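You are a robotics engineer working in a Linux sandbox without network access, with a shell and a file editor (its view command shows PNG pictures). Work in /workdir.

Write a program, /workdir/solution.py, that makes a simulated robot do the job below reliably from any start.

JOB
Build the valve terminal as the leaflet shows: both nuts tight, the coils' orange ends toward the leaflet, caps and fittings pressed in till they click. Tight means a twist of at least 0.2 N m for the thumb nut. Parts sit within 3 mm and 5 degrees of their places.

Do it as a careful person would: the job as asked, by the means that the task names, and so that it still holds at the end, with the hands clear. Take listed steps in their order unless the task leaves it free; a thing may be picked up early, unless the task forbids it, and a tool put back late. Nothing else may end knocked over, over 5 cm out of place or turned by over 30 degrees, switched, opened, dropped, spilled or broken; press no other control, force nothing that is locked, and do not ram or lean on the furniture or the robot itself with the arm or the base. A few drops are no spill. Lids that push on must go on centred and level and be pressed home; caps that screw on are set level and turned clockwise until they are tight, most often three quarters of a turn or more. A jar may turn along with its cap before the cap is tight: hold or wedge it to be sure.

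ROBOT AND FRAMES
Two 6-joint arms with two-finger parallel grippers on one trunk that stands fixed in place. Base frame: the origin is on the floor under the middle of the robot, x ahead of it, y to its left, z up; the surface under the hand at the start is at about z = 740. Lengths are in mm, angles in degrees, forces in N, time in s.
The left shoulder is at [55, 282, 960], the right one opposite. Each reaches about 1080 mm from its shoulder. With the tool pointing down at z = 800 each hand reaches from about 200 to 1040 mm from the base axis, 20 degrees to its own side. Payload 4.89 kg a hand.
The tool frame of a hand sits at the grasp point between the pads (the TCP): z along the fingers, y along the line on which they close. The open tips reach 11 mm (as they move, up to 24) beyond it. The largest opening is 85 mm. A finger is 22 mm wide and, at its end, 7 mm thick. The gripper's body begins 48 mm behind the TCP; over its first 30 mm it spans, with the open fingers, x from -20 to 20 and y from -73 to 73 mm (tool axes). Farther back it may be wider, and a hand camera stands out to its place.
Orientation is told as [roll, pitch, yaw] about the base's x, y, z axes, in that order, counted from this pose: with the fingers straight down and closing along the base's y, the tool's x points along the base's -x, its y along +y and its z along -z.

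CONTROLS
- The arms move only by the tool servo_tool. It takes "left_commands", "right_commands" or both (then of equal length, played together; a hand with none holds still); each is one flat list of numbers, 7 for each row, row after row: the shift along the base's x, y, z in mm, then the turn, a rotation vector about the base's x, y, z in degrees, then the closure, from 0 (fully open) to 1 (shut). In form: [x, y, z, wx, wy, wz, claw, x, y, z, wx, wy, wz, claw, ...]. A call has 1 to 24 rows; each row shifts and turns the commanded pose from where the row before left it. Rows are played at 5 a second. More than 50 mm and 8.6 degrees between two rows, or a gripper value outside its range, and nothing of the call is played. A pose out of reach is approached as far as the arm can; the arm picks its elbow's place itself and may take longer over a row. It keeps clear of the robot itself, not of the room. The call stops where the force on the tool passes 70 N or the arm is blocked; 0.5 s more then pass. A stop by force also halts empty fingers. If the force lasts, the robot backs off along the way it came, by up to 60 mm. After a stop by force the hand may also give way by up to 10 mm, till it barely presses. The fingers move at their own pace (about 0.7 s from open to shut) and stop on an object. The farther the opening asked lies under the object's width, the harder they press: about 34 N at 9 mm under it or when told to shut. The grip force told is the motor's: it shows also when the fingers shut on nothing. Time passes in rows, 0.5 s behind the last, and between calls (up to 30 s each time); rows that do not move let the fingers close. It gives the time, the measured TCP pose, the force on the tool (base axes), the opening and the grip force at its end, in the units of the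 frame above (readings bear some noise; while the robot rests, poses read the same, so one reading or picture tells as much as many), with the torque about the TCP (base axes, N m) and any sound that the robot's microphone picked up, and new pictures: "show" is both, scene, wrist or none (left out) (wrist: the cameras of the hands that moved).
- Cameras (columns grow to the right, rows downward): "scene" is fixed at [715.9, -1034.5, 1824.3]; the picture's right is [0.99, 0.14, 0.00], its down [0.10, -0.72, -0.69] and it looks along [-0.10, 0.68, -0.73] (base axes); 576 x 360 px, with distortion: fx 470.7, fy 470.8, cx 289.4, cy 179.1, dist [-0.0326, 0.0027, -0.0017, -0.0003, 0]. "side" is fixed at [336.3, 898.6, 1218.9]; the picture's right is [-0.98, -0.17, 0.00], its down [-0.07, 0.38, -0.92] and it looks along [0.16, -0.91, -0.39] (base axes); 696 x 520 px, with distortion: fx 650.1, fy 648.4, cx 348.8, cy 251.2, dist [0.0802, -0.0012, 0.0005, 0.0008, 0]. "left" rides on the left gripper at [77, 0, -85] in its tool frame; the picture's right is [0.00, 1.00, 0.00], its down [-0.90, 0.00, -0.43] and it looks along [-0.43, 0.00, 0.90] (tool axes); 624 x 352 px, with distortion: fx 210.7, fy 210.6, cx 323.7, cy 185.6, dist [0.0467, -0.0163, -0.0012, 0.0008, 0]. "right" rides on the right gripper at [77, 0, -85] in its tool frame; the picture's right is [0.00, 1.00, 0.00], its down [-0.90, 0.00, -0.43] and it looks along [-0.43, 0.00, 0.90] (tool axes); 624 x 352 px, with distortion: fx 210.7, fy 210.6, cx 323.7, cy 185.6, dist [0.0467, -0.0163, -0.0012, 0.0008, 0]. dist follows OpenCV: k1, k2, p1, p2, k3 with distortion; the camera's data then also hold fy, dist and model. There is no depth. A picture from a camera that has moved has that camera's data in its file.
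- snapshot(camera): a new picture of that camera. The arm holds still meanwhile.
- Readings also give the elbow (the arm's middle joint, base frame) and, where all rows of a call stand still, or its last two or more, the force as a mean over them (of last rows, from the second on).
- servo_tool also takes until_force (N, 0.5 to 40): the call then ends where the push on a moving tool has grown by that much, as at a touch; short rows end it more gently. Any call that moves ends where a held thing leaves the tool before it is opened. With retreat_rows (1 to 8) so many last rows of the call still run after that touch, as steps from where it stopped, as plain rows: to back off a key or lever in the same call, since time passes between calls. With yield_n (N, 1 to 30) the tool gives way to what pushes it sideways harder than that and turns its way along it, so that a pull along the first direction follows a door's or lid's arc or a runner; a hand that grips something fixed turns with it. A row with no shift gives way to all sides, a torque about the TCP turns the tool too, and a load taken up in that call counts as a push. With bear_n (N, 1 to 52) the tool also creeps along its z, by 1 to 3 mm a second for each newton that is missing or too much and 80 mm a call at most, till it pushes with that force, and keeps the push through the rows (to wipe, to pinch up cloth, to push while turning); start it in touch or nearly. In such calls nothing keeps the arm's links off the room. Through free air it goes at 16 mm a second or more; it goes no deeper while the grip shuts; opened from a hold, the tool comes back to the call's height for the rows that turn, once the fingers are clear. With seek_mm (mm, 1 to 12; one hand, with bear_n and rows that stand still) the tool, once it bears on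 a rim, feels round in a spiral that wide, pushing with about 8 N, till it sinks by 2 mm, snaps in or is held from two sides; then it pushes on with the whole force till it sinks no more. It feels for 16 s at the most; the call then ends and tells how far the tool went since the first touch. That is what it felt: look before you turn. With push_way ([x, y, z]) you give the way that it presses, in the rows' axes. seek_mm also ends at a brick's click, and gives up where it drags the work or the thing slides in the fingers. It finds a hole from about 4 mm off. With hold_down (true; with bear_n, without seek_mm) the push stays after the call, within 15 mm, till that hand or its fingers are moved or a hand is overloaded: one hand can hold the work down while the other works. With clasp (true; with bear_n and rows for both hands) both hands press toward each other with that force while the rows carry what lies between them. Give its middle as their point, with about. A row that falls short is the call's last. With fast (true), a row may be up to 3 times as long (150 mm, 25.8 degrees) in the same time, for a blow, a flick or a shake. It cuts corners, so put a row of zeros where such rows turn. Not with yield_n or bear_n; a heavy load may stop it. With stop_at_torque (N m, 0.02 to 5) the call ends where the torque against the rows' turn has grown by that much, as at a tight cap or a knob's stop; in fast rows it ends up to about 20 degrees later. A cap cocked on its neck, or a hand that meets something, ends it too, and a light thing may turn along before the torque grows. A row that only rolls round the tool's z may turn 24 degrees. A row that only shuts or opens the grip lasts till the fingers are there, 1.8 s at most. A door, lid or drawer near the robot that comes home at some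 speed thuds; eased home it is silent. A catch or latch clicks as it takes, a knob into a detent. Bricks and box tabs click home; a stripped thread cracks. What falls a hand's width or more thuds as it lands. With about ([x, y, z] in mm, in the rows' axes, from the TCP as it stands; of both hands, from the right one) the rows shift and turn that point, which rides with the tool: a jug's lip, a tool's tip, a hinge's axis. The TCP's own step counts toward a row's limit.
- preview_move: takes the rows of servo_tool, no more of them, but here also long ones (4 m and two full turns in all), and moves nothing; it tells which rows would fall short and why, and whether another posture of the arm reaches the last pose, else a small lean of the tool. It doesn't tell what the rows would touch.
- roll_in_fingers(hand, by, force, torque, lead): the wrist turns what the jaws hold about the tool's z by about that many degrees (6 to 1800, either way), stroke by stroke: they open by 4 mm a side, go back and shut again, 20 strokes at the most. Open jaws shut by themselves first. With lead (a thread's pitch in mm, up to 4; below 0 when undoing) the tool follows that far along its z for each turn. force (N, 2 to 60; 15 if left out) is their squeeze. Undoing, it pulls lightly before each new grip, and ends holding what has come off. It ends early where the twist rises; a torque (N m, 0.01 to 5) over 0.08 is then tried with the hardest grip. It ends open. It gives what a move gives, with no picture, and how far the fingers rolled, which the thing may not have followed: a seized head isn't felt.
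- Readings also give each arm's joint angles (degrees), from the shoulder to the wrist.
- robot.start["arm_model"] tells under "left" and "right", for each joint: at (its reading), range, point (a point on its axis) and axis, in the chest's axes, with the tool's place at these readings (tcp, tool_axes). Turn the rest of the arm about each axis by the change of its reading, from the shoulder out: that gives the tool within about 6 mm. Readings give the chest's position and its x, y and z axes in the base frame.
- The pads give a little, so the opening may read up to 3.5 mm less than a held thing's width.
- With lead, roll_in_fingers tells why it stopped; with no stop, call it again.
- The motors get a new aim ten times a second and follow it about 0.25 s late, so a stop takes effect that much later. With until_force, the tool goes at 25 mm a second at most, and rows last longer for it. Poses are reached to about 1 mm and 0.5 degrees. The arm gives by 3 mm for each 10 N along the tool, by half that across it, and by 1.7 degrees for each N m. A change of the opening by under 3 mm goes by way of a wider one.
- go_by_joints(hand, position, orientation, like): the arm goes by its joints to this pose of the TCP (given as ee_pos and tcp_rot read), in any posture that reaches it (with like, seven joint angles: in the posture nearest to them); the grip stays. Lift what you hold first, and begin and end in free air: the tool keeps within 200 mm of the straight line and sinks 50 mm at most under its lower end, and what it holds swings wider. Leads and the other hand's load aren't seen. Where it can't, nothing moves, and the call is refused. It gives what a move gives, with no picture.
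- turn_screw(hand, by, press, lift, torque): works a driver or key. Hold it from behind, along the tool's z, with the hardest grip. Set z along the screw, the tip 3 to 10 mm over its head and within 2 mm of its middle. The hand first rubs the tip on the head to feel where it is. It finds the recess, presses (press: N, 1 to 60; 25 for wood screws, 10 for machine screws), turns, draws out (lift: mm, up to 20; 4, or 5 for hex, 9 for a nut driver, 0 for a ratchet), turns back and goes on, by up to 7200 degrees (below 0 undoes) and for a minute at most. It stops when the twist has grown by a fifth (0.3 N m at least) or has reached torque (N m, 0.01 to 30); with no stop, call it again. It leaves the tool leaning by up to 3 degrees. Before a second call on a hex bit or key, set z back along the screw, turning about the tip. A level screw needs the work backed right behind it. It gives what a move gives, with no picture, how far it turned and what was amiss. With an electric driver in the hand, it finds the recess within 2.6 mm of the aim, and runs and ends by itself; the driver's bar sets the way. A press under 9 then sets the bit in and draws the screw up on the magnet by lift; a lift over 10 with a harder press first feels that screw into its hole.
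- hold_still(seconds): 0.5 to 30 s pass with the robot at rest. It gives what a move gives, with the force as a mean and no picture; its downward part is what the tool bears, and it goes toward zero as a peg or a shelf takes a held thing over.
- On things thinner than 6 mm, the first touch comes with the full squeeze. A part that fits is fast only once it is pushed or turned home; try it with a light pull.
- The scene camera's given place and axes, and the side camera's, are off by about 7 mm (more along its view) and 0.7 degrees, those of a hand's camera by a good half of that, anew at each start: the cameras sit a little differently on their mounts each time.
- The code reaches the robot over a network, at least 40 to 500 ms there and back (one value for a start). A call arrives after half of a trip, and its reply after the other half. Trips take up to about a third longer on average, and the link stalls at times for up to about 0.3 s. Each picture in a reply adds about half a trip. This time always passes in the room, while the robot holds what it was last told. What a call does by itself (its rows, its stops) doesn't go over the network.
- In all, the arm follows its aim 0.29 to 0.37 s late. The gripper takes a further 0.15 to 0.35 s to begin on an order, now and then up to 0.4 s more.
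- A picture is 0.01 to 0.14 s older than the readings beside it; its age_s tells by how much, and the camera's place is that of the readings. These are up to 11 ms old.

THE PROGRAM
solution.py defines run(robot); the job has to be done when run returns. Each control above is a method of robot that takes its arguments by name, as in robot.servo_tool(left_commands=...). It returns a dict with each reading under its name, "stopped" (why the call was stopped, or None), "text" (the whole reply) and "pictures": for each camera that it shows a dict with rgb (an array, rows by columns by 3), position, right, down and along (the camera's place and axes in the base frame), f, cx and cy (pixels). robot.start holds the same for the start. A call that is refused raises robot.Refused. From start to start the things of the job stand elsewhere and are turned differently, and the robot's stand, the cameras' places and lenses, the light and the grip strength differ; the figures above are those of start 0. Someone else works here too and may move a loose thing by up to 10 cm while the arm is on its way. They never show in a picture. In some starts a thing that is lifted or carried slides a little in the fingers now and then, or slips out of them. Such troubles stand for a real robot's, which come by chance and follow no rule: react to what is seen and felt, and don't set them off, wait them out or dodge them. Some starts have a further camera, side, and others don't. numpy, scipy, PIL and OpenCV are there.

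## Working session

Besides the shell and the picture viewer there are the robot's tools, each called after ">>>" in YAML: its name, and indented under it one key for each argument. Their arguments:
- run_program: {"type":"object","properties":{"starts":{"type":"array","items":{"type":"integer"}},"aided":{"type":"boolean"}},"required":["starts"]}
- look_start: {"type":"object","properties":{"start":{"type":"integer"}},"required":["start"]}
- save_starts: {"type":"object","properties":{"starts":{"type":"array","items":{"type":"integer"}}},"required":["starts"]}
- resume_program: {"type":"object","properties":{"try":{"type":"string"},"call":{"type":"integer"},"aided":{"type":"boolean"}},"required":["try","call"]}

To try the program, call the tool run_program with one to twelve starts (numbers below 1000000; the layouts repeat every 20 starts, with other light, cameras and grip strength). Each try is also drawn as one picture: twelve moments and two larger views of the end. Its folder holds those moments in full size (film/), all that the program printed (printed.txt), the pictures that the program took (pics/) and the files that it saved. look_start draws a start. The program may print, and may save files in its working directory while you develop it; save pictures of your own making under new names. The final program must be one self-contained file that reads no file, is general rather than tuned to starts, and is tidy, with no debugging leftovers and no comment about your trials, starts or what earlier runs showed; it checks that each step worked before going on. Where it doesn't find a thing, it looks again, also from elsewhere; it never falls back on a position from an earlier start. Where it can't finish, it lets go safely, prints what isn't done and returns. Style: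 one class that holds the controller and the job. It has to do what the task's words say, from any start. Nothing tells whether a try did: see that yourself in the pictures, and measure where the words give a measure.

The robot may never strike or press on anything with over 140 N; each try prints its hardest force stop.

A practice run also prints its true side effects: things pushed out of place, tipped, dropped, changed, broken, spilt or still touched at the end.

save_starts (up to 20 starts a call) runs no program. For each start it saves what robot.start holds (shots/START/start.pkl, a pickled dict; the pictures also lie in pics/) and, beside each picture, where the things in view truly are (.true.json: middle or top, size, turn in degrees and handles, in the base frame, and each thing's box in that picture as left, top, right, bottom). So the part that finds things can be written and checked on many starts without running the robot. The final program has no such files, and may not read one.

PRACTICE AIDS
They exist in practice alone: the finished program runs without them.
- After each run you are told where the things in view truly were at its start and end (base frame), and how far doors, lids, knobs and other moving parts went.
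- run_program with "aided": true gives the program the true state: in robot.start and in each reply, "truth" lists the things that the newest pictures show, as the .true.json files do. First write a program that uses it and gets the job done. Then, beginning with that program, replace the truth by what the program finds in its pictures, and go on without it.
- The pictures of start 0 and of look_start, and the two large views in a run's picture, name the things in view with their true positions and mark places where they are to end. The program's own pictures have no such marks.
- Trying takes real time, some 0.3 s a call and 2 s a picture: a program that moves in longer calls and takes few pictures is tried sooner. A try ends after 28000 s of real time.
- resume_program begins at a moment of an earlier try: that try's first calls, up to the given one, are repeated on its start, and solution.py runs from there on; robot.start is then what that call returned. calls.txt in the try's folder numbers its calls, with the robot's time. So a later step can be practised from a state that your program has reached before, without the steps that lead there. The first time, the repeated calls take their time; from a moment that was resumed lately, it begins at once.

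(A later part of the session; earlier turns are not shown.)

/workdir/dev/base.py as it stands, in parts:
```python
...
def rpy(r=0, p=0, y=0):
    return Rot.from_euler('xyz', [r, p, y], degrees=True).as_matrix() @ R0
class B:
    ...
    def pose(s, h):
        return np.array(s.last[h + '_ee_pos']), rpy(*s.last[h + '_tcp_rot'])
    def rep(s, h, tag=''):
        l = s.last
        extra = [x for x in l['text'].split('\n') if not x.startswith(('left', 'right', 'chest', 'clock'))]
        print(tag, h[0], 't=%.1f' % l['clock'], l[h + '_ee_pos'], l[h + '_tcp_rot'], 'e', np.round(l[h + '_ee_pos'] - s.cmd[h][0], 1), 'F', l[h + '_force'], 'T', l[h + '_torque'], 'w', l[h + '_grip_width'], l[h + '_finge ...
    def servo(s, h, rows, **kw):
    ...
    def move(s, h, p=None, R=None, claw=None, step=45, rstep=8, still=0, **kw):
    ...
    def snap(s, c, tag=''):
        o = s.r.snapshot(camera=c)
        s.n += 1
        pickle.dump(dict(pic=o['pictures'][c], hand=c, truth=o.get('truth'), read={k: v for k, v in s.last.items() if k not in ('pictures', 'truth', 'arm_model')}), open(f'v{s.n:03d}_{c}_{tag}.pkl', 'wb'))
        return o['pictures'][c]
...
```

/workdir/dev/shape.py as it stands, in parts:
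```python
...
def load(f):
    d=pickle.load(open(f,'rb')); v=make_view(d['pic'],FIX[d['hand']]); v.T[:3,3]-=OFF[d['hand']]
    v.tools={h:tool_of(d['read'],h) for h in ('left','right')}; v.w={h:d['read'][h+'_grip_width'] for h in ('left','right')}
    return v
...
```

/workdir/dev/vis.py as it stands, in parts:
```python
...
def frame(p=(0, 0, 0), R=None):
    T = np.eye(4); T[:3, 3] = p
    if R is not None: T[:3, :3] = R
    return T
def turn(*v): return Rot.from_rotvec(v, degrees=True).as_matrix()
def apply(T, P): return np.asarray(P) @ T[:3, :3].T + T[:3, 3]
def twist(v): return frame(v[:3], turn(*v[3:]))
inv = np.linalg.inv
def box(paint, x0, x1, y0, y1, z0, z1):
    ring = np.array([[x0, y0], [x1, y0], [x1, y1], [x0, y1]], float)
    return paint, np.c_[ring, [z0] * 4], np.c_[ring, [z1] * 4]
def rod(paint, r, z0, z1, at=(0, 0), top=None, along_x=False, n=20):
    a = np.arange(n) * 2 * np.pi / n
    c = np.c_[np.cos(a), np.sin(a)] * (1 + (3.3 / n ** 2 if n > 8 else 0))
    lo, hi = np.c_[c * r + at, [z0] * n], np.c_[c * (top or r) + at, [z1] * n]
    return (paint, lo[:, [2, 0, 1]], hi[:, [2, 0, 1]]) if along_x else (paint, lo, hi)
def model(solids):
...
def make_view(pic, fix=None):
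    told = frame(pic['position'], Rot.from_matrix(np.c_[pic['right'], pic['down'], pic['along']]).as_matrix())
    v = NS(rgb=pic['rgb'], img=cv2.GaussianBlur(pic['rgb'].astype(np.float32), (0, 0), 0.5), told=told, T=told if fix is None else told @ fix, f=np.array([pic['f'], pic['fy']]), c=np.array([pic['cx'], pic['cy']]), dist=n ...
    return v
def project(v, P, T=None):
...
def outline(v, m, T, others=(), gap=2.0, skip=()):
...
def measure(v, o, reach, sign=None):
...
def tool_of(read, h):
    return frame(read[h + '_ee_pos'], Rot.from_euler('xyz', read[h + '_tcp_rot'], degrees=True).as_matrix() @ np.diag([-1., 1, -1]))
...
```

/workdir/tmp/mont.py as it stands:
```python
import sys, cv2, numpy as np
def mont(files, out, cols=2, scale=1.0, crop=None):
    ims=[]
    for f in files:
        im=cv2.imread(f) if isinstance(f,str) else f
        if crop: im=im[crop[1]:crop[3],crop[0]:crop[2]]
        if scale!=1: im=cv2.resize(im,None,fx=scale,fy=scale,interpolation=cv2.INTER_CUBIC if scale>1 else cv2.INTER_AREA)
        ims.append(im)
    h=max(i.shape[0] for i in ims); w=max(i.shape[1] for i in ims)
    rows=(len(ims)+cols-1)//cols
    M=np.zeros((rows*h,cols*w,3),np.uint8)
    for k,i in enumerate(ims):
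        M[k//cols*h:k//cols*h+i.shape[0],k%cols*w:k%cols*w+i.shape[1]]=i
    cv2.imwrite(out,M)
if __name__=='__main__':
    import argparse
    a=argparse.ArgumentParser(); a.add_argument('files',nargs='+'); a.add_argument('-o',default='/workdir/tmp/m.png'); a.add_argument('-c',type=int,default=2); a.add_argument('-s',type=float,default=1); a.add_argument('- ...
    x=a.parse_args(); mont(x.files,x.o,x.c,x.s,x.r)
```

View /workdir/tmp/a.png

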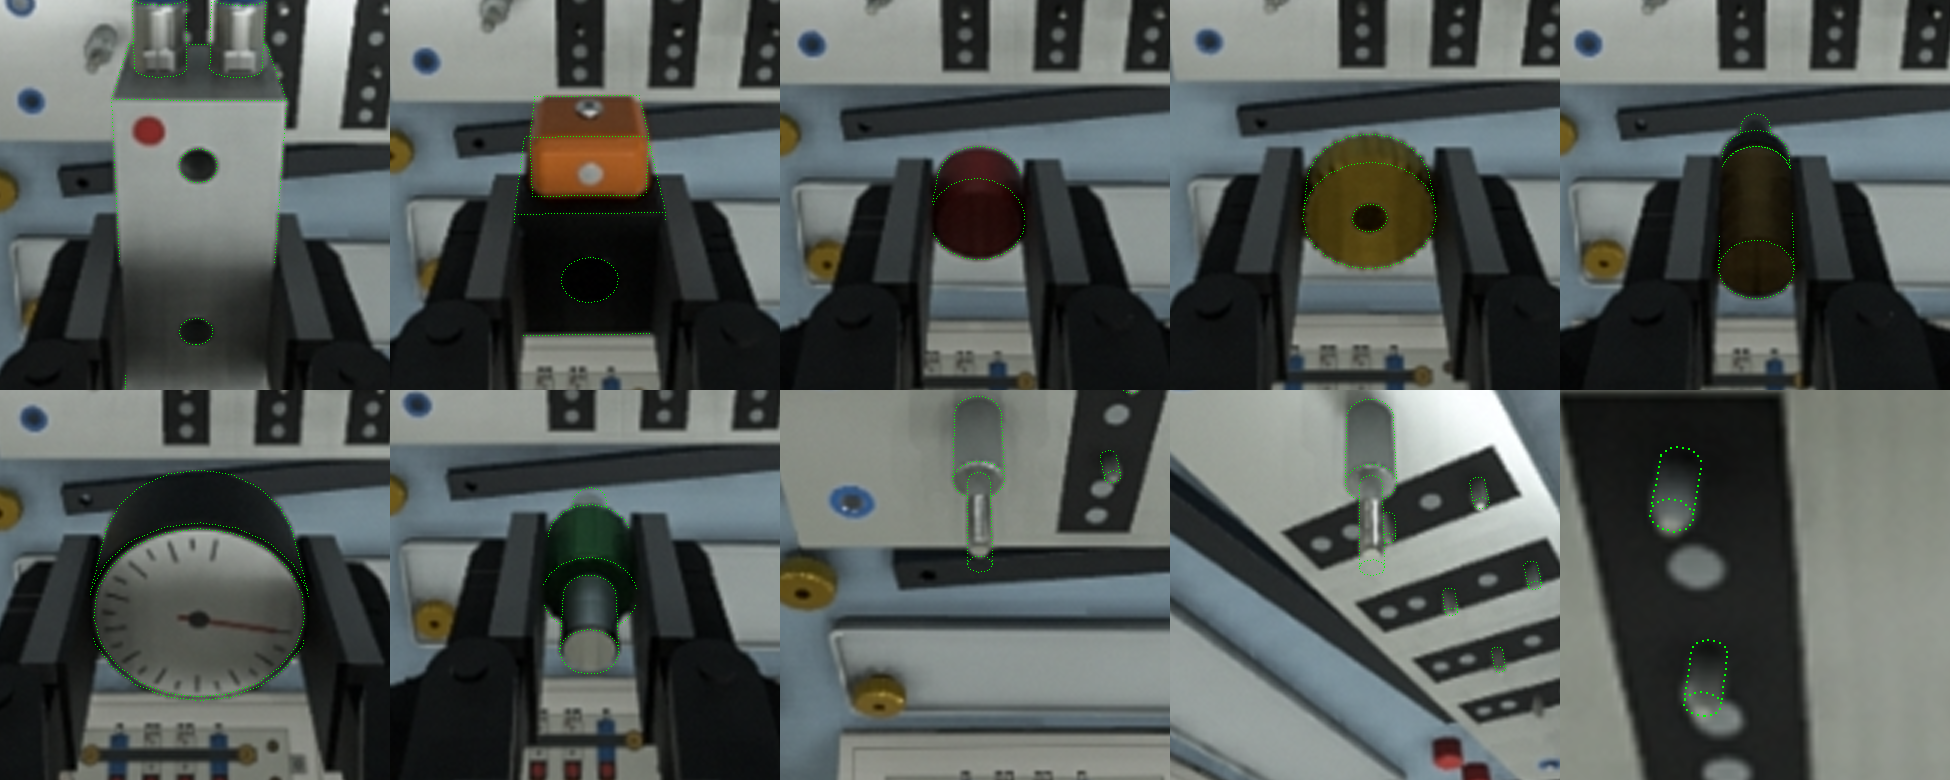

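View /workdir/tmp/b.png

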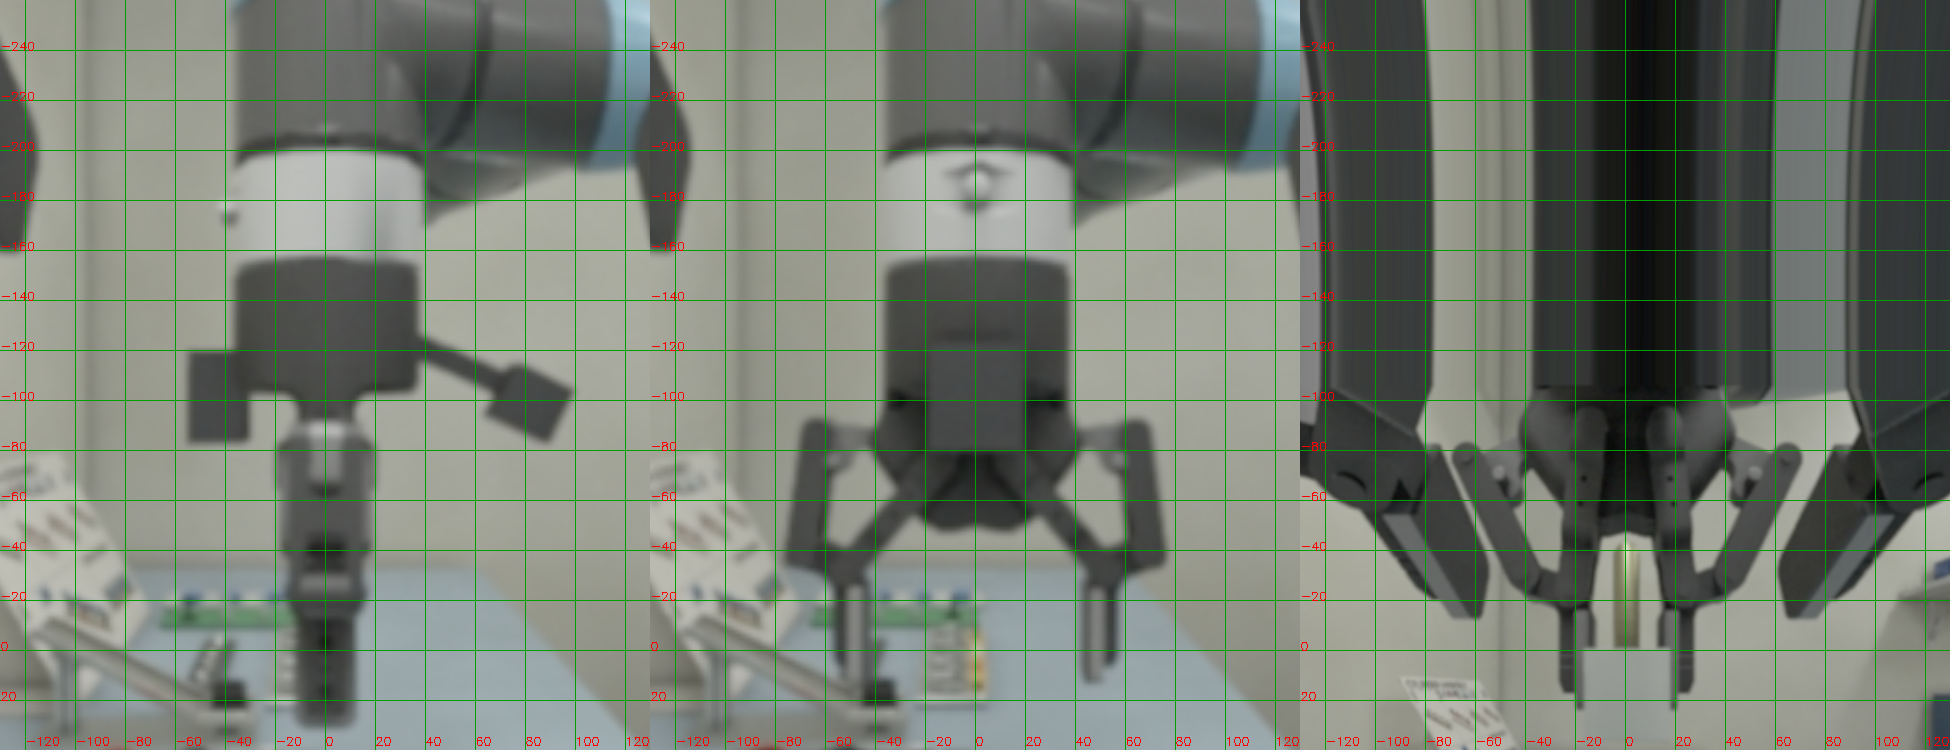

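```bash
cd /workdir
python3 - <<'E'
import pickle
for k in (0,1): print(pickle.load(open(f'/workdir/tmp/fix{k}.pkl','rb'))[0].round(5).tolist())
E
cat > dev/exp.py <<'E'
FIX = {h: pickle.load(open(f'/workdir/tmp/fix{k}.pkl', 'rb'))[0] for k, h in enumerate(('right', 'left'))}
OFF = {'right': [0, .92, -.42], 'left': [-.12, -.73, -.27]}
def valve(n): return model([box('w', -40, 40, -13, 13, 0, 28.3), rod('t', 4.5, 28, 64, (26, 0))] + [rod('k', 2.9, 28.3, 28.4, (x, 0), n=12) for x in (4, -29)] + [rod('f', 4.3, -52, -40, (y, 14), along_x=True, n=12) for y in n])
MOD = dict(wvalve=valve((6.3, -6.3)), bvalve=valve((0,)), coil=model([box('k', -13, 13, -12, 12, 0, 26), box('o', 13, 25.5, -10, 10, 3, 23), rod('h', 5, 26, 26.1)]), cap=model([rod('r', 9, 0, 13.4)]),
    nut=model([rod('b', 13, 5, 15), rod('b', 7, 0, 5), rod('h', 3.2, 15, 15.1, n=12)]), sil=model([rod('k', 3.7, 0, 15), rod('k', 7.8, 15, 21), rod('b', 7.5, 21, 50, top=6.5)]),
    gauge=model([rod('m', 3.7, 0, 15), rod('b', 6.5, 15, 27), rod('k', 20, 27, 46), rod('w', 18.6, 46, 46.1)]), green=model([rod('m', 3.7, 0, 15), rod('g', 9, 15, 32), rod('m', 5, 32, 46)]),
    bar=model([box('k', -9, 9, -130, 130, 0, 10)] + [rod('h', 3.5, 10, 10.1, (0, y), n=12) for y in (116, -116)]))
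def tight(w):
    h = w / 2; e = 11 + np.sqrt(57.5 ** 2 - (h - 5.7) ** 2) - 44; S = [box('black', -22, 22, -42, 42, -140, -46)]
    for s in (1, -1):
        S.append(box('black', -12, 12, *sorted([s * (h - .5), s * (h + 14)]), e - 40, e + 1)); S.append(box('black', -18, 18, *sorted([s * (h - 1), s * (h + 30)]), -90, e - 38))
    return model(S)
def look(b, h, tag=''):
    v = make_view(b.snap(h, tag), FIX[h]); v.T[:3, 3] -= OFF[h]; v.tool = tool_of(b.last, h); v.hand = (tight(b.last[h + '_grip_width']), v.tool); return v
def fit(v, m, T0, sig, others=()):
    T = T0; tot = np.zeros(6)
    for reach in (5, 4, 3, 2, 1.5):
        o = outline(v, m, T, [v.hand, *others], 1.5); z = measure(v, o, reach); L = apply(inv(T), o.P)
        res = lambda x: ((project(v, apply(T @ twist(x), L)) - o.px) * o.n).sum(1) - z[0]
        r0 = res(np.zeros(6)); J = np.stack([(res(np.eye(6)[i] * .01) - r0) / .01 for i in range(6)], 1); x = np.zeros(6); pri = np.diag(1 / np.array(sig) ** 2)
        for _ in range(6):
            r = r0 + J @ x; w = z[1] / (1 + (r / (reach * .25)) ** 2); x = -np.linalg.solve(J.T @ (J * w[:, None]) + pri, J.T @ (w * r0) + pri @ tot)
        T = T @ twist(x); tot += x
    print('   fit', tot.round(2), 'med %.2f' % np.median(abs(r)))
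    return T
M = frame([548.1, -60, 764.1])
def go(b, h, T, fine=False, **kw):
    b.cmd[h] = b.pose(h); b.move(h, T[:3, 3], T[:3, :3], still=1, **kw)
    for _ in range(3 if fine else 0):
        q, Rq = b.pose(h); e = T[:3, 3] - q; w = Rot.from_matrix(T[:3, :3] @ Rq.T).as_rotvec(degrees=True)
        if np.linalg.norm(e[:2]) < .45 and abs(e[2]) < 1 and np.linalg.norm(w) < .4: break
        b.servo(h, [[*e * .8, *w * .8, b.claw[h]], [0] * 6 + [b.claw[h]]])
    b.cmd[h] = b.pose(h)
up = lambda T, z: frame([0, 0, z]) @ T
def pick(b, h, name, T, gz, w, gyaw=0, others=()):
    G = frame([0, 0, gz], rpy(0, 0, gyaw)); op = 1 - (w + 14) / 85.3
    go(b, h, up(T @ G, 130), claw=op); go(b, h, up(T @ G, 45)); v = look(b, h, name + '_pre')
    T = fit(v, MOD[name], T, [3, 3, .05, .01, .01, 3], others)
    go(b, h, T @ G, True, step=20); H = inv(tool_of(b.last, h)) @ T; H[1, 3] = 0
    b.move(h, claw=1); b.rep(h, name); go(b, h, up(T @ G, 130))
    H[:3, :3] = inv(G)[:3, :3]
    return H
def hover(b, h, name, H, goal, clear, gyaw=0):
    go(b, h, frame([*(goal @ inv(H))[:2, 3], max(900, b.pose(h)[0][2])], (goal @ inv(H))[:3, :3]))
    go(b, h, up(goal, clear + 3) @ inv(H)); v = look(b, h, name + '_held')
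    H = inv(v.tool) @ fit(v, MOD[name], v.tool @ H, [1, 1, .2, .1, .1, .2])
    go(b, h, up(goal, clear) @ inv(H), True)
    return H
def where(b, h, H, goal, tag):
    E = inv(goal) @ tool_of(b.last, h) @ H; print('   ', tag, 'part err', E[:3, 3].round(1), end=' | '); b.rep(h)
def down(b, h, H, goal, d, f=4, tag='down'):
    b.move(h, b.cmd[h][0] - [0, 0, d], step=2.5, until_force=f); where(b, h, H, goal, tag)
def release(b, h, w):
    b.move(h, claw=1 - (w + 8) / 85.3); b.move(h, b.cmd[h][0] + [0, 0, 30], step=10); b.move(h, [*b.cmd[h][0][:2], 920])
E
(cat dev/base.py dev/vis.py dev/exp.py; cat <<'E'
def run(robot):
    b = B(robot); np.set_printoptions(suppress=True)
    h = 'left'; go(b, 'right', frame([450, -450, 1000], rpy()))
    for name, c, yaw, y in (('bvalve', (521, 390, 740), 129, -75), ('wvalve', (382, 173, 740), 105, -25), ('wvalve', (700, 246, 744), 193, 25), ('bvalve', (582, 278, 744), 0, 75)):
        T = frame(c, turn(0, 0, yaw)) @ frame([6, 0, 0]); goal = M @ frame([0, y, 0])
        if yaw > 180: b.move(h, [600, 200, 950], rpy())
        H = pick(b, h, name, T, 38, 26)
        H = hover(b, h, name, H, goal, 12); where(b, h, H, goal, 'hover')
        down(b, h, H, goal, 15)
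        if (inv(goal) @ tool_of(b.last, h) @ H)[2, 3] > 1.5:
            b.servo(h, [[0] * 6 + [1]] * 3, bear_n=10, seek_mm=3); where(b, h, H, goal, 'seek')
        release(b, h, 26)
    look(b, h, 'valves')
    T = frame([619, -81, 740], turn(0, 0, 6)); goal = M @ frame([-12.5, 0, 28])
    H = pick(b, h, 'bar', T, 26, 18, -90, [(model([box('m', -48, 48, -180, 180, -24, 0)]), M)])
    H = hover(b, h, 'bar', H, goal, 29); where(b, h, H, goal, 'hover')
    down(b, h, H, goal, 32)
    if (inv(goal) @ tool_of(b.last, h) @ H)[2, 3] > 1.5:
        b.servo(h, [[0] * 6 + [1]] * 3, bear_n=10, seek_mm=3); where(b, h, H, goal, 'seek')
    release(b, h, 18); look(b, h, 'bar')
    go(b, h, frame([450, 450, 1000], rpy()))
E
) > solution.py
```

```text
[[0.99999, 0.00434, 0.00266, -1.62332], [-0.00433, 0.99998, -0.0044, 0.91134], [-0.00268, 0.00439, 0.99999, 1.62399], [0.0, 0.0, 0.0, 1.0]]
[[0.99999, -0.00307, -0.00361, 3.12606], [0.00307, 1.0, -0.0006, 1.20798], [0.00362, 0.00059, 0.99999, 4.65695], [0.0, 0.0, 0.0, 1.0]]
```

>>> run_program:
  starts: [0]

```text
start 0: the program ran to its end; ended at 149 s after 92 calls; force stops 3, the hardest at 83 N; side effects: none; picture: runs/007_start0/film.png
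truly, at the start (base frame, mm): blue solenoid valve middle [582.0, 278.0, 776.0], turned -90.0 degrees; solenoid coil middle [579.0, -382.0, 757.0], turned -171.0 degrees; white solenoid valve middle [382.0, 173.0, 772.0], turned 15.0 degrees; solenoid coil middle [538.0, -471.0, 753.0], turned 66.0 degrees; white solenoid valve middle [700.0, 246.0, 776.0], turned 103.0 degrees; solenoid coil middle [384.0, -253.0, 753.0], turned 72.0 degrees; blue solenoid valve middle [521.0, 390.0, 772.0], turned 39.0 degrees; solenoid coil middle [446.0, -486.0, 753.0], turned -146.0 degrees; clamp bar middle [619.0, -81.0, 745.0], turned -84.0 degrees; red coil cap middle [633.0, 92.0, 747.0], turned -11.0 degrees; red coil cap middle [633.0, 138.0, 747.0], turned 161.0 degrees; red coil cap middle [428.0, -189.0, 747.0], turned -126.0 degrees; red coil cap middle [433.0, -35.0, 747.0], turned -33.0 degrees; thumb nut middle [636.0, -249.0, 747.0], turned -180.0 degrees; thumb nut middle [728.0, -226.0, 751.0], turned -147.0 degrees; exhaust silencer middle [786.0, -371.0, 765.0], turned -48.0 degrees
truly, at the end (base frame, mm): blue solenoid valve middle [542.0, 15.0, 796.0], turned -90.0 degrees; solenoid coil middle [579.0, -382.0, 757.0], turned -171.0 degrees; white solenoid valve middle [542.0, -85.0, 796.0], turned -91.0 degrees; solenoid coil middle [538.0, -471.0, 753.0], turned 66.0 degrees; white solenoid valve middle [542.0, -35.0, 796.0], turned -90.0 degrees; solenoid coil middle [384.0, -253.0, 753.0], turned 72.0 degrees; blue solenoid valve middle [542.0, -135.0, 796.0], turned -90.0 degrees; solenoid coil middle [446.0, -486.0, 753.0], turned -146.0 degrees; clamp bar middle [619.0, -81.0, 745.0], turned -84.0 degrees; red coil cap middle [633.0, 92.0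, 747.0], turned -11.0 degrees; red coil cap middle [633.0, 138.0, 747.0], turned 161.0 degrees; red coil cap middle [428.0, -189.0, 747.0], turned -126.0 degrees; red coil cap middle [433.0, -35.0, 747.0], turned -33.0 degrees; thumb nut middle [636.0, -249.0, 747.0], turned -180.0 degrees; thumb nut middle [728.0, -226.0, 751.0], turned -147.0 degrees; exhaust silencer middle [786.0, -371.0, 765.0], turned -48.0 degrees
48.8, -85.5, 802.1] [0.0, 0.1, 0.1] e [0. 0. 0.] F [-0.1, 0.6, 0.5] T [0.03, -0.05, 0.0] w 26.1 33.7 ["stopped in row 6 (left hand): the force on the tool changed by as much as was asked; the commanded pose now lies on the row's line, as far along as the tool got"]
   fit [ 0.16 -0.3   0.   -0.   -0.   -0.03] med 0.26
wvalve l t=74.0 [693.8, 244.8, 782.3] [0.2, -0.2, -167.0] e [0.  0.  0.9] F [0.6, 0.0, -0.3] T [0.04, 0.0, 0.01] w 26.1 33.7 
   fit [ 0.04  0.26 -0.26 -0.01  0.    0.  ] med 0.35
    hover part err [ 0.1 -0.  11.2] |  l t=87.9 [548.4, -35.3, 813.0] [0.0, 0.0, -0.2] e [0. 0. 0.] F [0.0, 1.1, -1.6] T [0.01, -0.02, 0.01] w 26.1 33.5 
    down part err [0.7 0.4 0.4] |  l t=90.0 [549.0, -34.9, 802.2] [0.0, -0.1, -0.2] e [0. 0. 0.] F [0.6, 0.1, 0.5] T [-0.01, -0.05, 0.03] w 26.1 33.6 ["stopped in row 6 (left hand): the force on the tool changed by as much as was asked; the commanded pose now lies on the row's line, as far along as the tool got"]
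   fit [ 0.17 -0.08  0.   -0.   -0.   -0.06] med 0.23
bvalve l t=104.1 [588.1, 277.7, 781.9] [0.0, 0.0, 0.2] e [-0.1  0.   0. ] F [-0.4, 1.1, -1.1] T [0.03, 0.0, 0.0] w 26.1 33.5 
   fit [ 0.18  0.22 -0.17  0.01 -0.02 -0.21] med 0.30
    hover part err [-0.  -0.  12.6] |  l t=112.5 [547.9, 14.7, 814.8] [0.1, 0.0, 0.2] e [0. 0. 0.] F [0.0, -1.7, -1.4] T [0.04, 0.02, 0.01] w 26.1 34.5 
    down part err [-0.   0.5 -0.4] |  l t=115.1 [547.9, 15.2, 801.8] [0.1, 0.0, 0.2] e [0. 0. 0.] F [-0.1, -0.2, -0.7] T [-0.03, 0.0, 0.02] w 26.1 33.4 ["stopped in row 6 (left hand): the force on the tool changed by as much as was asked; the commanded pose now lies on the row's line, as far along as the tool got"]
   fit [-0.13  0.52 -0.    0.   -0.   -0.13] med 0.16
bar l t=131.6 [614.5, -83.7, 790.1] [-4.5, -0.8, -84.5] e [0. 0. 0.] F [-1.6, 1.5, 7.3] T [-0.09, 0.15, -0.04] w 0.1 0.0 ['stops so far: 3, the hardest at 83 N', 'stopped in row 1 (left hand): the force on the tool passed its limit at 83 N (the readings are from after the stop); the commanded pose is now the measured one']
   fit [ 0.74 -0.   -0.01 -0.    0.   -0.03] med 0.54
    hover part err [ 0.  -0.4 29. ] |  l t=137.4 [534.9, -62.5, 866.8] [0.0, 0.1, -89.9] e [0. 0. 0.] F [0.9, 0.2, -0.4] T [-0.02, 0.05, 0.03] w 0.1 27.7 ['stops so far: 3, the hardest at 83 N']
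    down part err [-0.2 -0.6 -4. ] |  l t=140.8 [534.7, -62.7, 833.8] [0.0, 0.1, -89.9] e [-0.2 -0.2 -1. ] F [0.1, -0.7, 0.8] T [0.03, 0.03, 0.01] w 0.1 27.9 ['stops so far: 3, the hardest at 83 N']
```

```bash
cd /workdir; sed -n 72,82p runs/007_start0/calls.txt; head -12 runs/007_start0/printed.txt | cut -c1-170
(cat dev/base.py dev/vis.py dev/exp.py; cat <<'E'
def run(robot):
    b = B(robot); np.set_printoptions(suppress=True)
    h = 'left'
    b.last = robot.hold_still(seconds=2); b.rep(h); print(b.last['text'][:600])
    T = frame([619, -81, 740], turn(0, 0, 6)); goal = M @ frame([-12.5, 0, 28])
    G = frame([0, -35, 26], rpy(0, 0, -90))
    go(b, h, up(T @ G, 130), claw=1 - 23 / 85.3); go(b, h, up(T @ G, 28), True); down(b, h, inv(G), T, 28, 5)
    H = inv(tool_of(b.last, h)) @ T; H[1, 3] = 0; H[:3, :3] = inv(G)[:3, :3]
    b.move(h, claw=1); b.rep(h, 'bar'); go(b, h, up(T @ G, 130)); b.last = robot.hold_still(seconds=2); b.rep(h)
    v = look(b, h, 'barheld'); H = inv(v.tool) @ fit(v, MOD['bar'], v.tool @ H, [1, 1, .2, 3, .1, .2])
    H = hover(b, h, 'bar', H, goal, 29); where(b, h, H, goal, 'hover')
    down(b, h, H, goal, 32)
    if (inv(goal) @ tool_of(b.last, h) @ H)[2, 3] > 1.5:
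        b.servo(h, [[0] * 6 + [1]] * 3, bear_n=10, seek_mm=3); where(b, h, H, goal, 'seek')
    release(b, h, 18); look(b, h, 'bar')
    go(b, h, frame([450, 450, 1000], rpy()))
    h = 'right'
    T = frame([636, -249, 740]); goal = M @ frame([-12.5, -116, 38])
    H = pick(b, h, 'nut', T, 29, 27)
    H = hover(b, h, 'nut', H, goal, 20); where(b, h, H, goal, 'hover')
    down(b, h, H, goal, 22)
    for k in range(4):
        b.last = robot.roll_in_fingers(hand=h, by=720, lead=1, torque=0.3); where(b, h, H, goal, 'roll'); look(b, h, 'nutroll')
E
) > solution.py
```

```text
72 119.3 s servo_tool
73 119.5 s snapshot
74 122.8 s servo_tool
75 124.3 s servo_tool
76 124.5 s snapshot
77 126.2 s servo_tool
78 127.5 s servo_tool
79 128.9 s servo_tool
80 130.2 s servo_tool
81 131.6 s servo_tool
82 133.2 s servo_tool
   fit [ 0.62  0.03 -0.01 -0.    0.   -0.11] med 0.27
bvalve l t=14.0 [517.1, 395.2, 777.1] [0.2, -0.3, 128.9] e [0.  0.1 0. ] F [-0.4, 0.2, 0.6] T [-0.03, -0.02, 0.0] w 25.9 33.8 
   fit [ 0.23  0.05 -0.17  0.    0.02 -0.07] med 0.34
    hover part err [-0.  -0.3 12.6] |  l t=24.5 [547.9, -135.4, 814.0] [0.1, 0.1, 0.3] e [0. 0. 0.] F [0.2, 0.3, -1.1] T [-0.02, 0.02, -0.01] w 25.9 33.6 
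    down part err [0.8 0.1 0. ] |  l t=26.7 [548.6, -135.1, 801.4] [0.2, -0.1, 0.3] e [0. 0. 0.] F [-0.6, -1.4, 0.3] T [-0.01, -0.07, 0.03] w 25.9 33.7 ["stopped in row 6
   fit [-0.62  0.14 -0.    0.    0.   -0.25] med 0.20
wvalve l t=44.0 [380.3, 178.7, 777.9] [0.1, 0.0, 104.9] e [-0.1  0.   0. ] F [-0.5, -0.2, 0.0] T [0.0, 0.01, 0.03] w 26.1 33.7 
   fit [ 0.33  0.23  0.01  0.   -0.05 -0.11] med 0.37
    hover part err [ 0.1 -0.2 12.5] |  l t=52.7 [548.5, -85.4, 814.5] [-0.1, 0.1, 0.1] e [0. 0. 0.] F [-0.5, 0.3, -1.1] T [0.0, 0.0, 0.03] w 26.1 33.8 
    down part err [ 0.4 -0.3  0.1] |  l t=54.8 [548.8, -85.5, 802.1] [0.0, 0.1, 0.1] e [0. 0. 0.] F [-0.1, 0.6, 0.5] T [0.03, -0.05, 0.0] w 26.1 33.7 ["stopped in row 6 (
   fit [ 0.16 -0.3   0.   -0.   -0.   -0.03] med 0.26
wvalve l t=74.0 [693.8, 244.8, 782.3] [0.2, -0.2, -167.0] e [0.  0.  0.9] F [0.6, 0.0, -0.3] T [0.04, 0.0, 0.01] w 26.1 33.7 
```

>>> resume_program:
  try: "007_start0"
  call: 74

```text
start 0: the program ran to its end; ended at 365 s after 46 calls; force stops 0; side effects: none; picture: runs/008_start0/film.png
truly, at the start (base frame, mm): blue solenoid valve middle [582.0, 278.0, 776.0], turned -90.0 degrees; solenoid coil middle [579.0, -382.0, 757.0], turned -171.0 degrees; white solenoid valve middle [382.0, 173.0, 772.0], turned 15.0 degrees; solenoid coil middle [538.0, -471.0, 753.0], turned 66.0 degrees; white solenoid valve middle [700.0, 246.0, 776.0], turned 103.0 degrees; solenoid coil middle [384.0, -253.0, 753.0], turned 72.0 degrees; blue solenoid valve middle [521.0, 390.0, 772.0], turned 39.0 degrees; solenoid coil middle [446.0, -486.0, 753.0], turned -146.0 degrees; clamp bar middle [619.0, -81.0, 745.0], turned -84.0 degrees; red coil cap middle [633.0, 92.0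, 747.0], turned -11.0 degrees; red coil cap middle [633.0, 138.0, 747.0], turned 161.0 degrees; red coil cap middle [428.0, -189.0, 747.0], turned -126.0 degrees; red coil cap middle [433.0, -35.0, 747.0], turned -33.0 degrees; thumb nut middle [636.0, -249.0, 747.0], turned -180.0 degrees; thumb nut middle [728.0, -226.0, 751.0], turned -147.0 degrees; exhaust silencer middle [786.0, -371.0, 765.0], turned -48.0 degrees
truly, at the end (base frame, mm): blue solenoid valve middle [542.0, 15.0, 796.0], turned -90.0 degrees; solenoid coil middle [579.0, -382.0, 757.0], turned -171.0 degrees; white solenoid valve middle [542.0, -85.0, 796.0], turned -90.0 degrees; solenoid coil middle [538.0, -471.0, 753.0], turned 66.0 degrees; white solenoid valve middle [542.0, -35.0, 796.0], turned -90.0 degrees; solenoid coil middle [384.0, -253.0, 753.0], turned 72.0 degrees; blue solenoid valve middle [542.0, -135.0, 796.0], turned -91.0 degrees; solenoid coil middle [446.0, -486.0, 753.0], turned -146.0 degrees; clamp bar middle [619.0, -81.0, 745.0], turned -84.0 degrees; red coil cap middle [633.0, 92.0, 747.0], turned -11.0 degrees; red coil cap middle [633.0, 138.0, 747.0], turned 161.0 degrees; red coil cap middle [428.0, -189.0, 747.0], turned -126.0 degrees; red coil cap middle [433.0, -35.0, 747.0], turned -33.0 degrees; thumb nut middle [535.0, -176.0, 810.0], turned -179.0 degrees; thumb nut middle [728.0, -226.0, 751.0], turned -147.0 degrees; exhaust silencer middle [786.0, -371.0, 765.0], turned -48.0 degrees
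.3] T [-0.01, 0.02, -0.01] w 23.1 0.0 ["stopped in row 6 (left hand): the force on the tool changed by as much as was asked; the commanded pose now lies on the row's line, as far along as the tool got"]
bar l t=135.7 [624.2, -116.7, 787.9] [-0.2, -0.3, -83.8] e [ 0.2 -1.3  0. ] F [0.0, -0.6, 0.0] T [0.04, 0.02, -0.03] w 0.1 25.2 
 l t=140.0 [620.4, -113.0, 895.0] [0.3, 0.0, -84.2] e [ 0.1 -0.1 -0.1] F [0.7, 0.1, 0.6] T [0.01, 0.0, -0.03] w 0.1 25.3 
   fit [-2.29  0.   -0.03 -4.66 -0.   -0.08] med 0.30
   fit [-0.42 -0.   -0.01 -0.   -0.    0.08] med 0.66
    hover part err [-0.2 -0.3 29.4] |  l t=144.5 [538.2, -99.0, 866.3] [0.1, 4.6, -89.7] e [0. 0. 0.] F [-0.3, 0.0, -0.2] T [0.01, -0.01, -0.01] w 0.1 24.3 
    down part err [ 0.2  0.  -3.5] |  l t=148.0 [538.6, -98.7, 833.4] [0.1, 4.6, -89.7] e [ 0.4  0.3 -0.9] F [-0.6, 0.2, -0.5] T [0.01, 0.01, -0.01] w 0.1 24.7 
   fit [ 0.31 -0.12 -0.   -0.    0.   -0.43] med 0.38
nut r t=167.7 [635.6, -249.2, 769.3] [-0.1, 0.0, -0.5] e [ 0.   0.  -0.1] F [0.6, 0.0, 0.2] T [-0.01, 0.02, -0.02] w 26.7 33.9 
   fit [ 0.56  0.02 -0.08  0.    0.01  0.  ] med 0.53
    hover part err [-0.3  0.5 19.2] |  r t=177.7 [534.2, -175.6, 850.8] [0.2, 0.3, 0.0] e [0. 0. 0.] F [0.6, -0.1, -0.8] T [0.02, -0.03, 0.0] w 26.7 34.2 
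    down part err [0.6 0.1 5.7] |  r t=179.9 [535.1, -176.0, 837.3] [0.2, 0.3, 0.0] e [0. 0. 0.] F [0.2, 0.2, 1.1] T [-0.01, 0.01, -0.01] w 26.7 34.1 ["stopped in row 8 (right hand): the force on the tool changed by as much as was asked; the commanded pose now lies on the row's line, as far along as the tool got"]
    roll part err [1.7 0.1 4.4] |  r t=232.5 [536.2, -176.2, 836.0] [0.6, 0.3, 0.5] e [ 1.1 -0.2 -1.3] F [0.9, 0.4, 0.1] T [-0.01, -0.02, 0.01] w 40.9 0.0 ['fingers rolled: 720.0', 'strokes: 6']
    roll part err [1.1 0.1 2.6] |  r t=287.5 [535.6, -176.4, 834.2] [1.0, 0.4, 0.5] e [ 0.5 -0.4 -3.1] F [0.7, 0.3, -0.1] T [-0.04, -0.04, -0.01] w 40.9 0.1 ['fingers rolled: 720.0', 'strokes: 6']
    roll part err [1.5 0.6 1.4] |  r t=351.3 [536.0, -176.3, 833.0] [0.9, -0.1, 19.7] e [ 0.9 -0.3 -4.3] F [0.7, -0.5, 0.5] T [-0.01, -0.02, -0.03] w 40.5 0.2 ['fingers rolled: 697.0', 'strokes: 7', 'stopped: the twist at the wrist rose to the torque asked for']
    roll part err [1.4 0.4 1.4] |  r t=364.8 [535.9, -176.3, 833.0] [0.7, 0.0, 13.6] e [ 0.8 -0.3 -4.3] F [0.0, -0.3, 0.6] T [0.0, -0.03, -0.01] w 40.5 0.1 ['fingers rolled: 0.0', 'strokes: 2', 'stopped: the twist at the wrist rose to the torque asked for']
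```

```bash
cd /workdir; head -3 runs/008_start0/printed.txt | cut -c1-250
python3 - <<'E'
import sys,glob; sys.path.insert(0,'tmp'); sys.path.insert(0,'dev')
from mont import mont; import pickle
fs=sorted(glob.glob('runs/008_start0/v*.pkl')); print(fs)
mont([pickle.load(open(f,'rb'))['pic']['rgb'][:,:,::-1].copy() for f in [fs[2],fs[4],fs[5],fs[-1]]],'tmp/a.png',2,1.3)
E
```

```text
 l t=125.5 [618.2, -80.4, 894.9] [0.1, 0.1, -84.3] e [0.1 0.  0.1] F [-0.3, 0.3, -0.4] T [-0.03, -0.01, 0.02] w 32.4 0.2 
clock: 125.5
left_ee_pos: [618.2, -80.4, 894.9]
['runs/008_start0/v001_left_barheld.pkl', 'runs/008_start0/v002_left_bar_held.pkl', 'runs/008_start0/v003_left_bar.pkl', 'runs/008_start0/v004_right_nut_pre.pkl', 'runs/008_start0/v005_right_nut_held.pkl', 'runs/008_start0/v006_right_nutroll.pkl', 'runs/008_start0/v007_right_nutroll.pkl', 'runs/008_start0/v008_right_nutroll.pkl', 'runs/008_start0/v009_right_nutroll.pkl']
```

View /workdir/tmp/a.png

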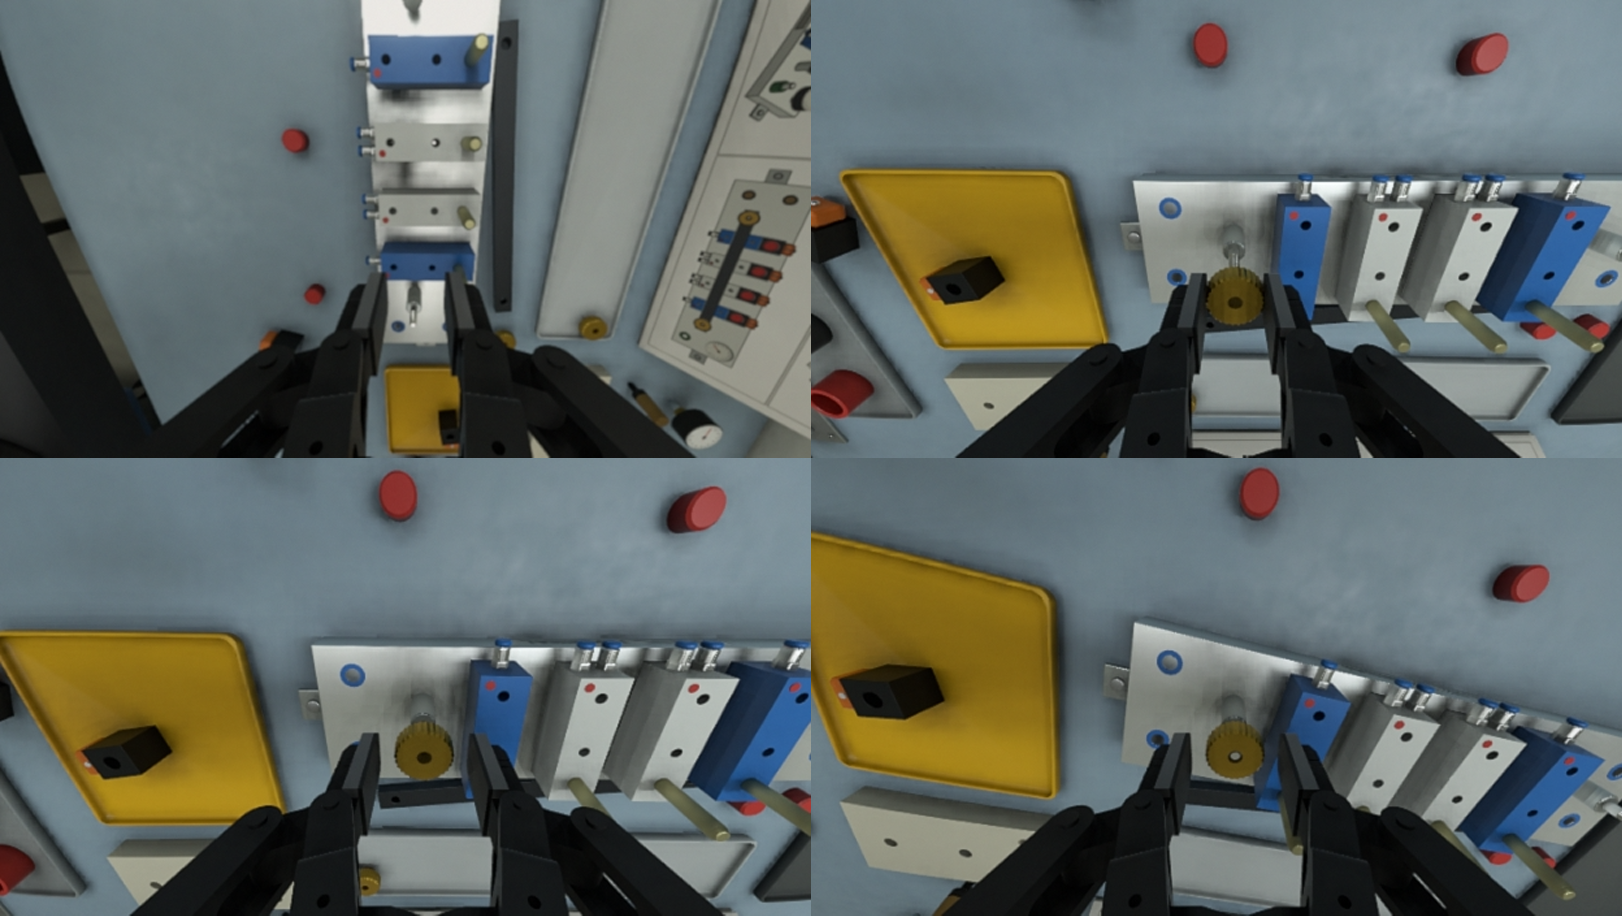

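```bash
cd /workdir
(cat dev/base.py dev/vis.py dev/exp.py; cat <<'E'
def run(robot):
    b = B(robot); np.set_printoptions(suppress=True); t0 = time.time()
    h = 'left'
    T = frame([619, -81, 740], turn(0, 0, 6)); goal = M @ frame([-12.5, 0, 28])
    G = frame([0, 0, 34], rpy(0, 0, 0))
    go(b, h, up(T @ G, 130), claw=1); go(b, h, up(T @ G, 10), True); down(b, h, inv(G), T, 14, 4)
    b.servo(h, [[0, 0, 0, 0, 0, 0, 1]] * 3 + [[3, 0, 0, 0, 0, 0, 1]] * 10, bear_n=8); b.rep(h, 'drag')
    go(b, h, up(tool_of(b.last, h), 100), claw=1 - 25 / 85.3); go(b, h, frame([650, -60, 880], rpy(0, 0, -90)))
    v = look(b, h, 'dragged'); T = frame([645, -81, 740], turn(0, 0, 6))
    for k in range(3): T = fit(v, MOD['bar'], T, [8, 8, .05, .01, .01, 5])
    print(T.round(2))
    G = frame([0, 0, 26], rpy(0, 0, -90))
    go(b, h, up(T @ G, 90)); go(b, h, up(T @ G, 60), True); down(b, h, inv(G), T, 60, 5)
    H = inv(tool_of(b.last, h)) @ T; H[1, 3] = 0; H[:3, :3] = inv(G)[:3, :3]
    b.move(h, claw=1); b.rep(h, 'bar'); go(b, h, up(T @ G, 130)); b.last = robot.hold_still(seconds=2); b.rep(h)
    v = look(b, h, 'barheld'); H = inv(v.tool) @ fit(v, MOD['bar'], v.tool @ H, [1, 1, .2, 3, .1, .2])
    H = hover(b, h, 'bar', H, goal, 29); where(b, h, H, goal, 'hover')
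    down(b, h, H, goal, 32)
    if (inv(goal) @ tool_of(b.last, h) @ H)[2, 3] > 1.5:
        b.servo(h, [[0] * 6 + [1]] * 3, bear_n=10, seek_mm=3); where(b, h, H, goal, 'seek')
    release(b, h, 18); look(b, h, 'bar')
    go(b, h, frame([450, 450, 1000], rpy()))
    h = 'right'
    for c, yaw, y in (((384, -253, 740), 162, 75), ((446, -486, 740), -56, 25)):
        T = frame(c, turn(0, 0, yaw)) @ frame([-6.3, 0, 0]); goal = M @ frame([26, y, 28.3])
        H = pick(b, h, 'coil', T, 34, 24)
        H = hover(b, h, 'coil', H, goal, 39); where(b, h, H, goal, 'hover')
        down(b, h, H, goal, 42)
        if (inv(goal) @ tool_of(b.last, h) @ H)[2, 3] > 1.5:
            b.servo(h, [[0] * 6 + [1]] * 3, bear_n=10, seek_mm=3); where(b, h, H, goal, 'seek')
        release(b, h, 24)
    for name, c, gz, w, g, clear in (('cap', (428, -189), 27, 18, (26, 75, 54.3), 13), ('cap', (433, -35), 27, 18, (26, 25, 54.3), 13), ('sil', (786, -371), 50, 15, (24, 156, -15), 19), ('green', (867, -438), 41, 18, (-30, -158, -15), 19), ('gauge', (858.5, -347), 54, 40, (24, -158, -15), 19)):
        T = frame([*c, 740]); goal = M @ frame(g)
        H = pick(b, h, name, T, gz, w)
        H = hover(b, h, name, H, goal, clear); where(b, h, H, goal, 'hover')
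        down(b, h, H, goal, clear + 3)
        for k in range(5):
            b.move(h, b.cmd[h][0] - [0, 0, 2], still=2); where(b, h, H, goal, 'push')
            if 'click' in b.last['text']: break
        look(b, h, name + '_in'); release(b, h, w); look(b, h, name + '_done')
    print(time.time() - t0)
E
) > solution.py
```

```text
(no output)
```

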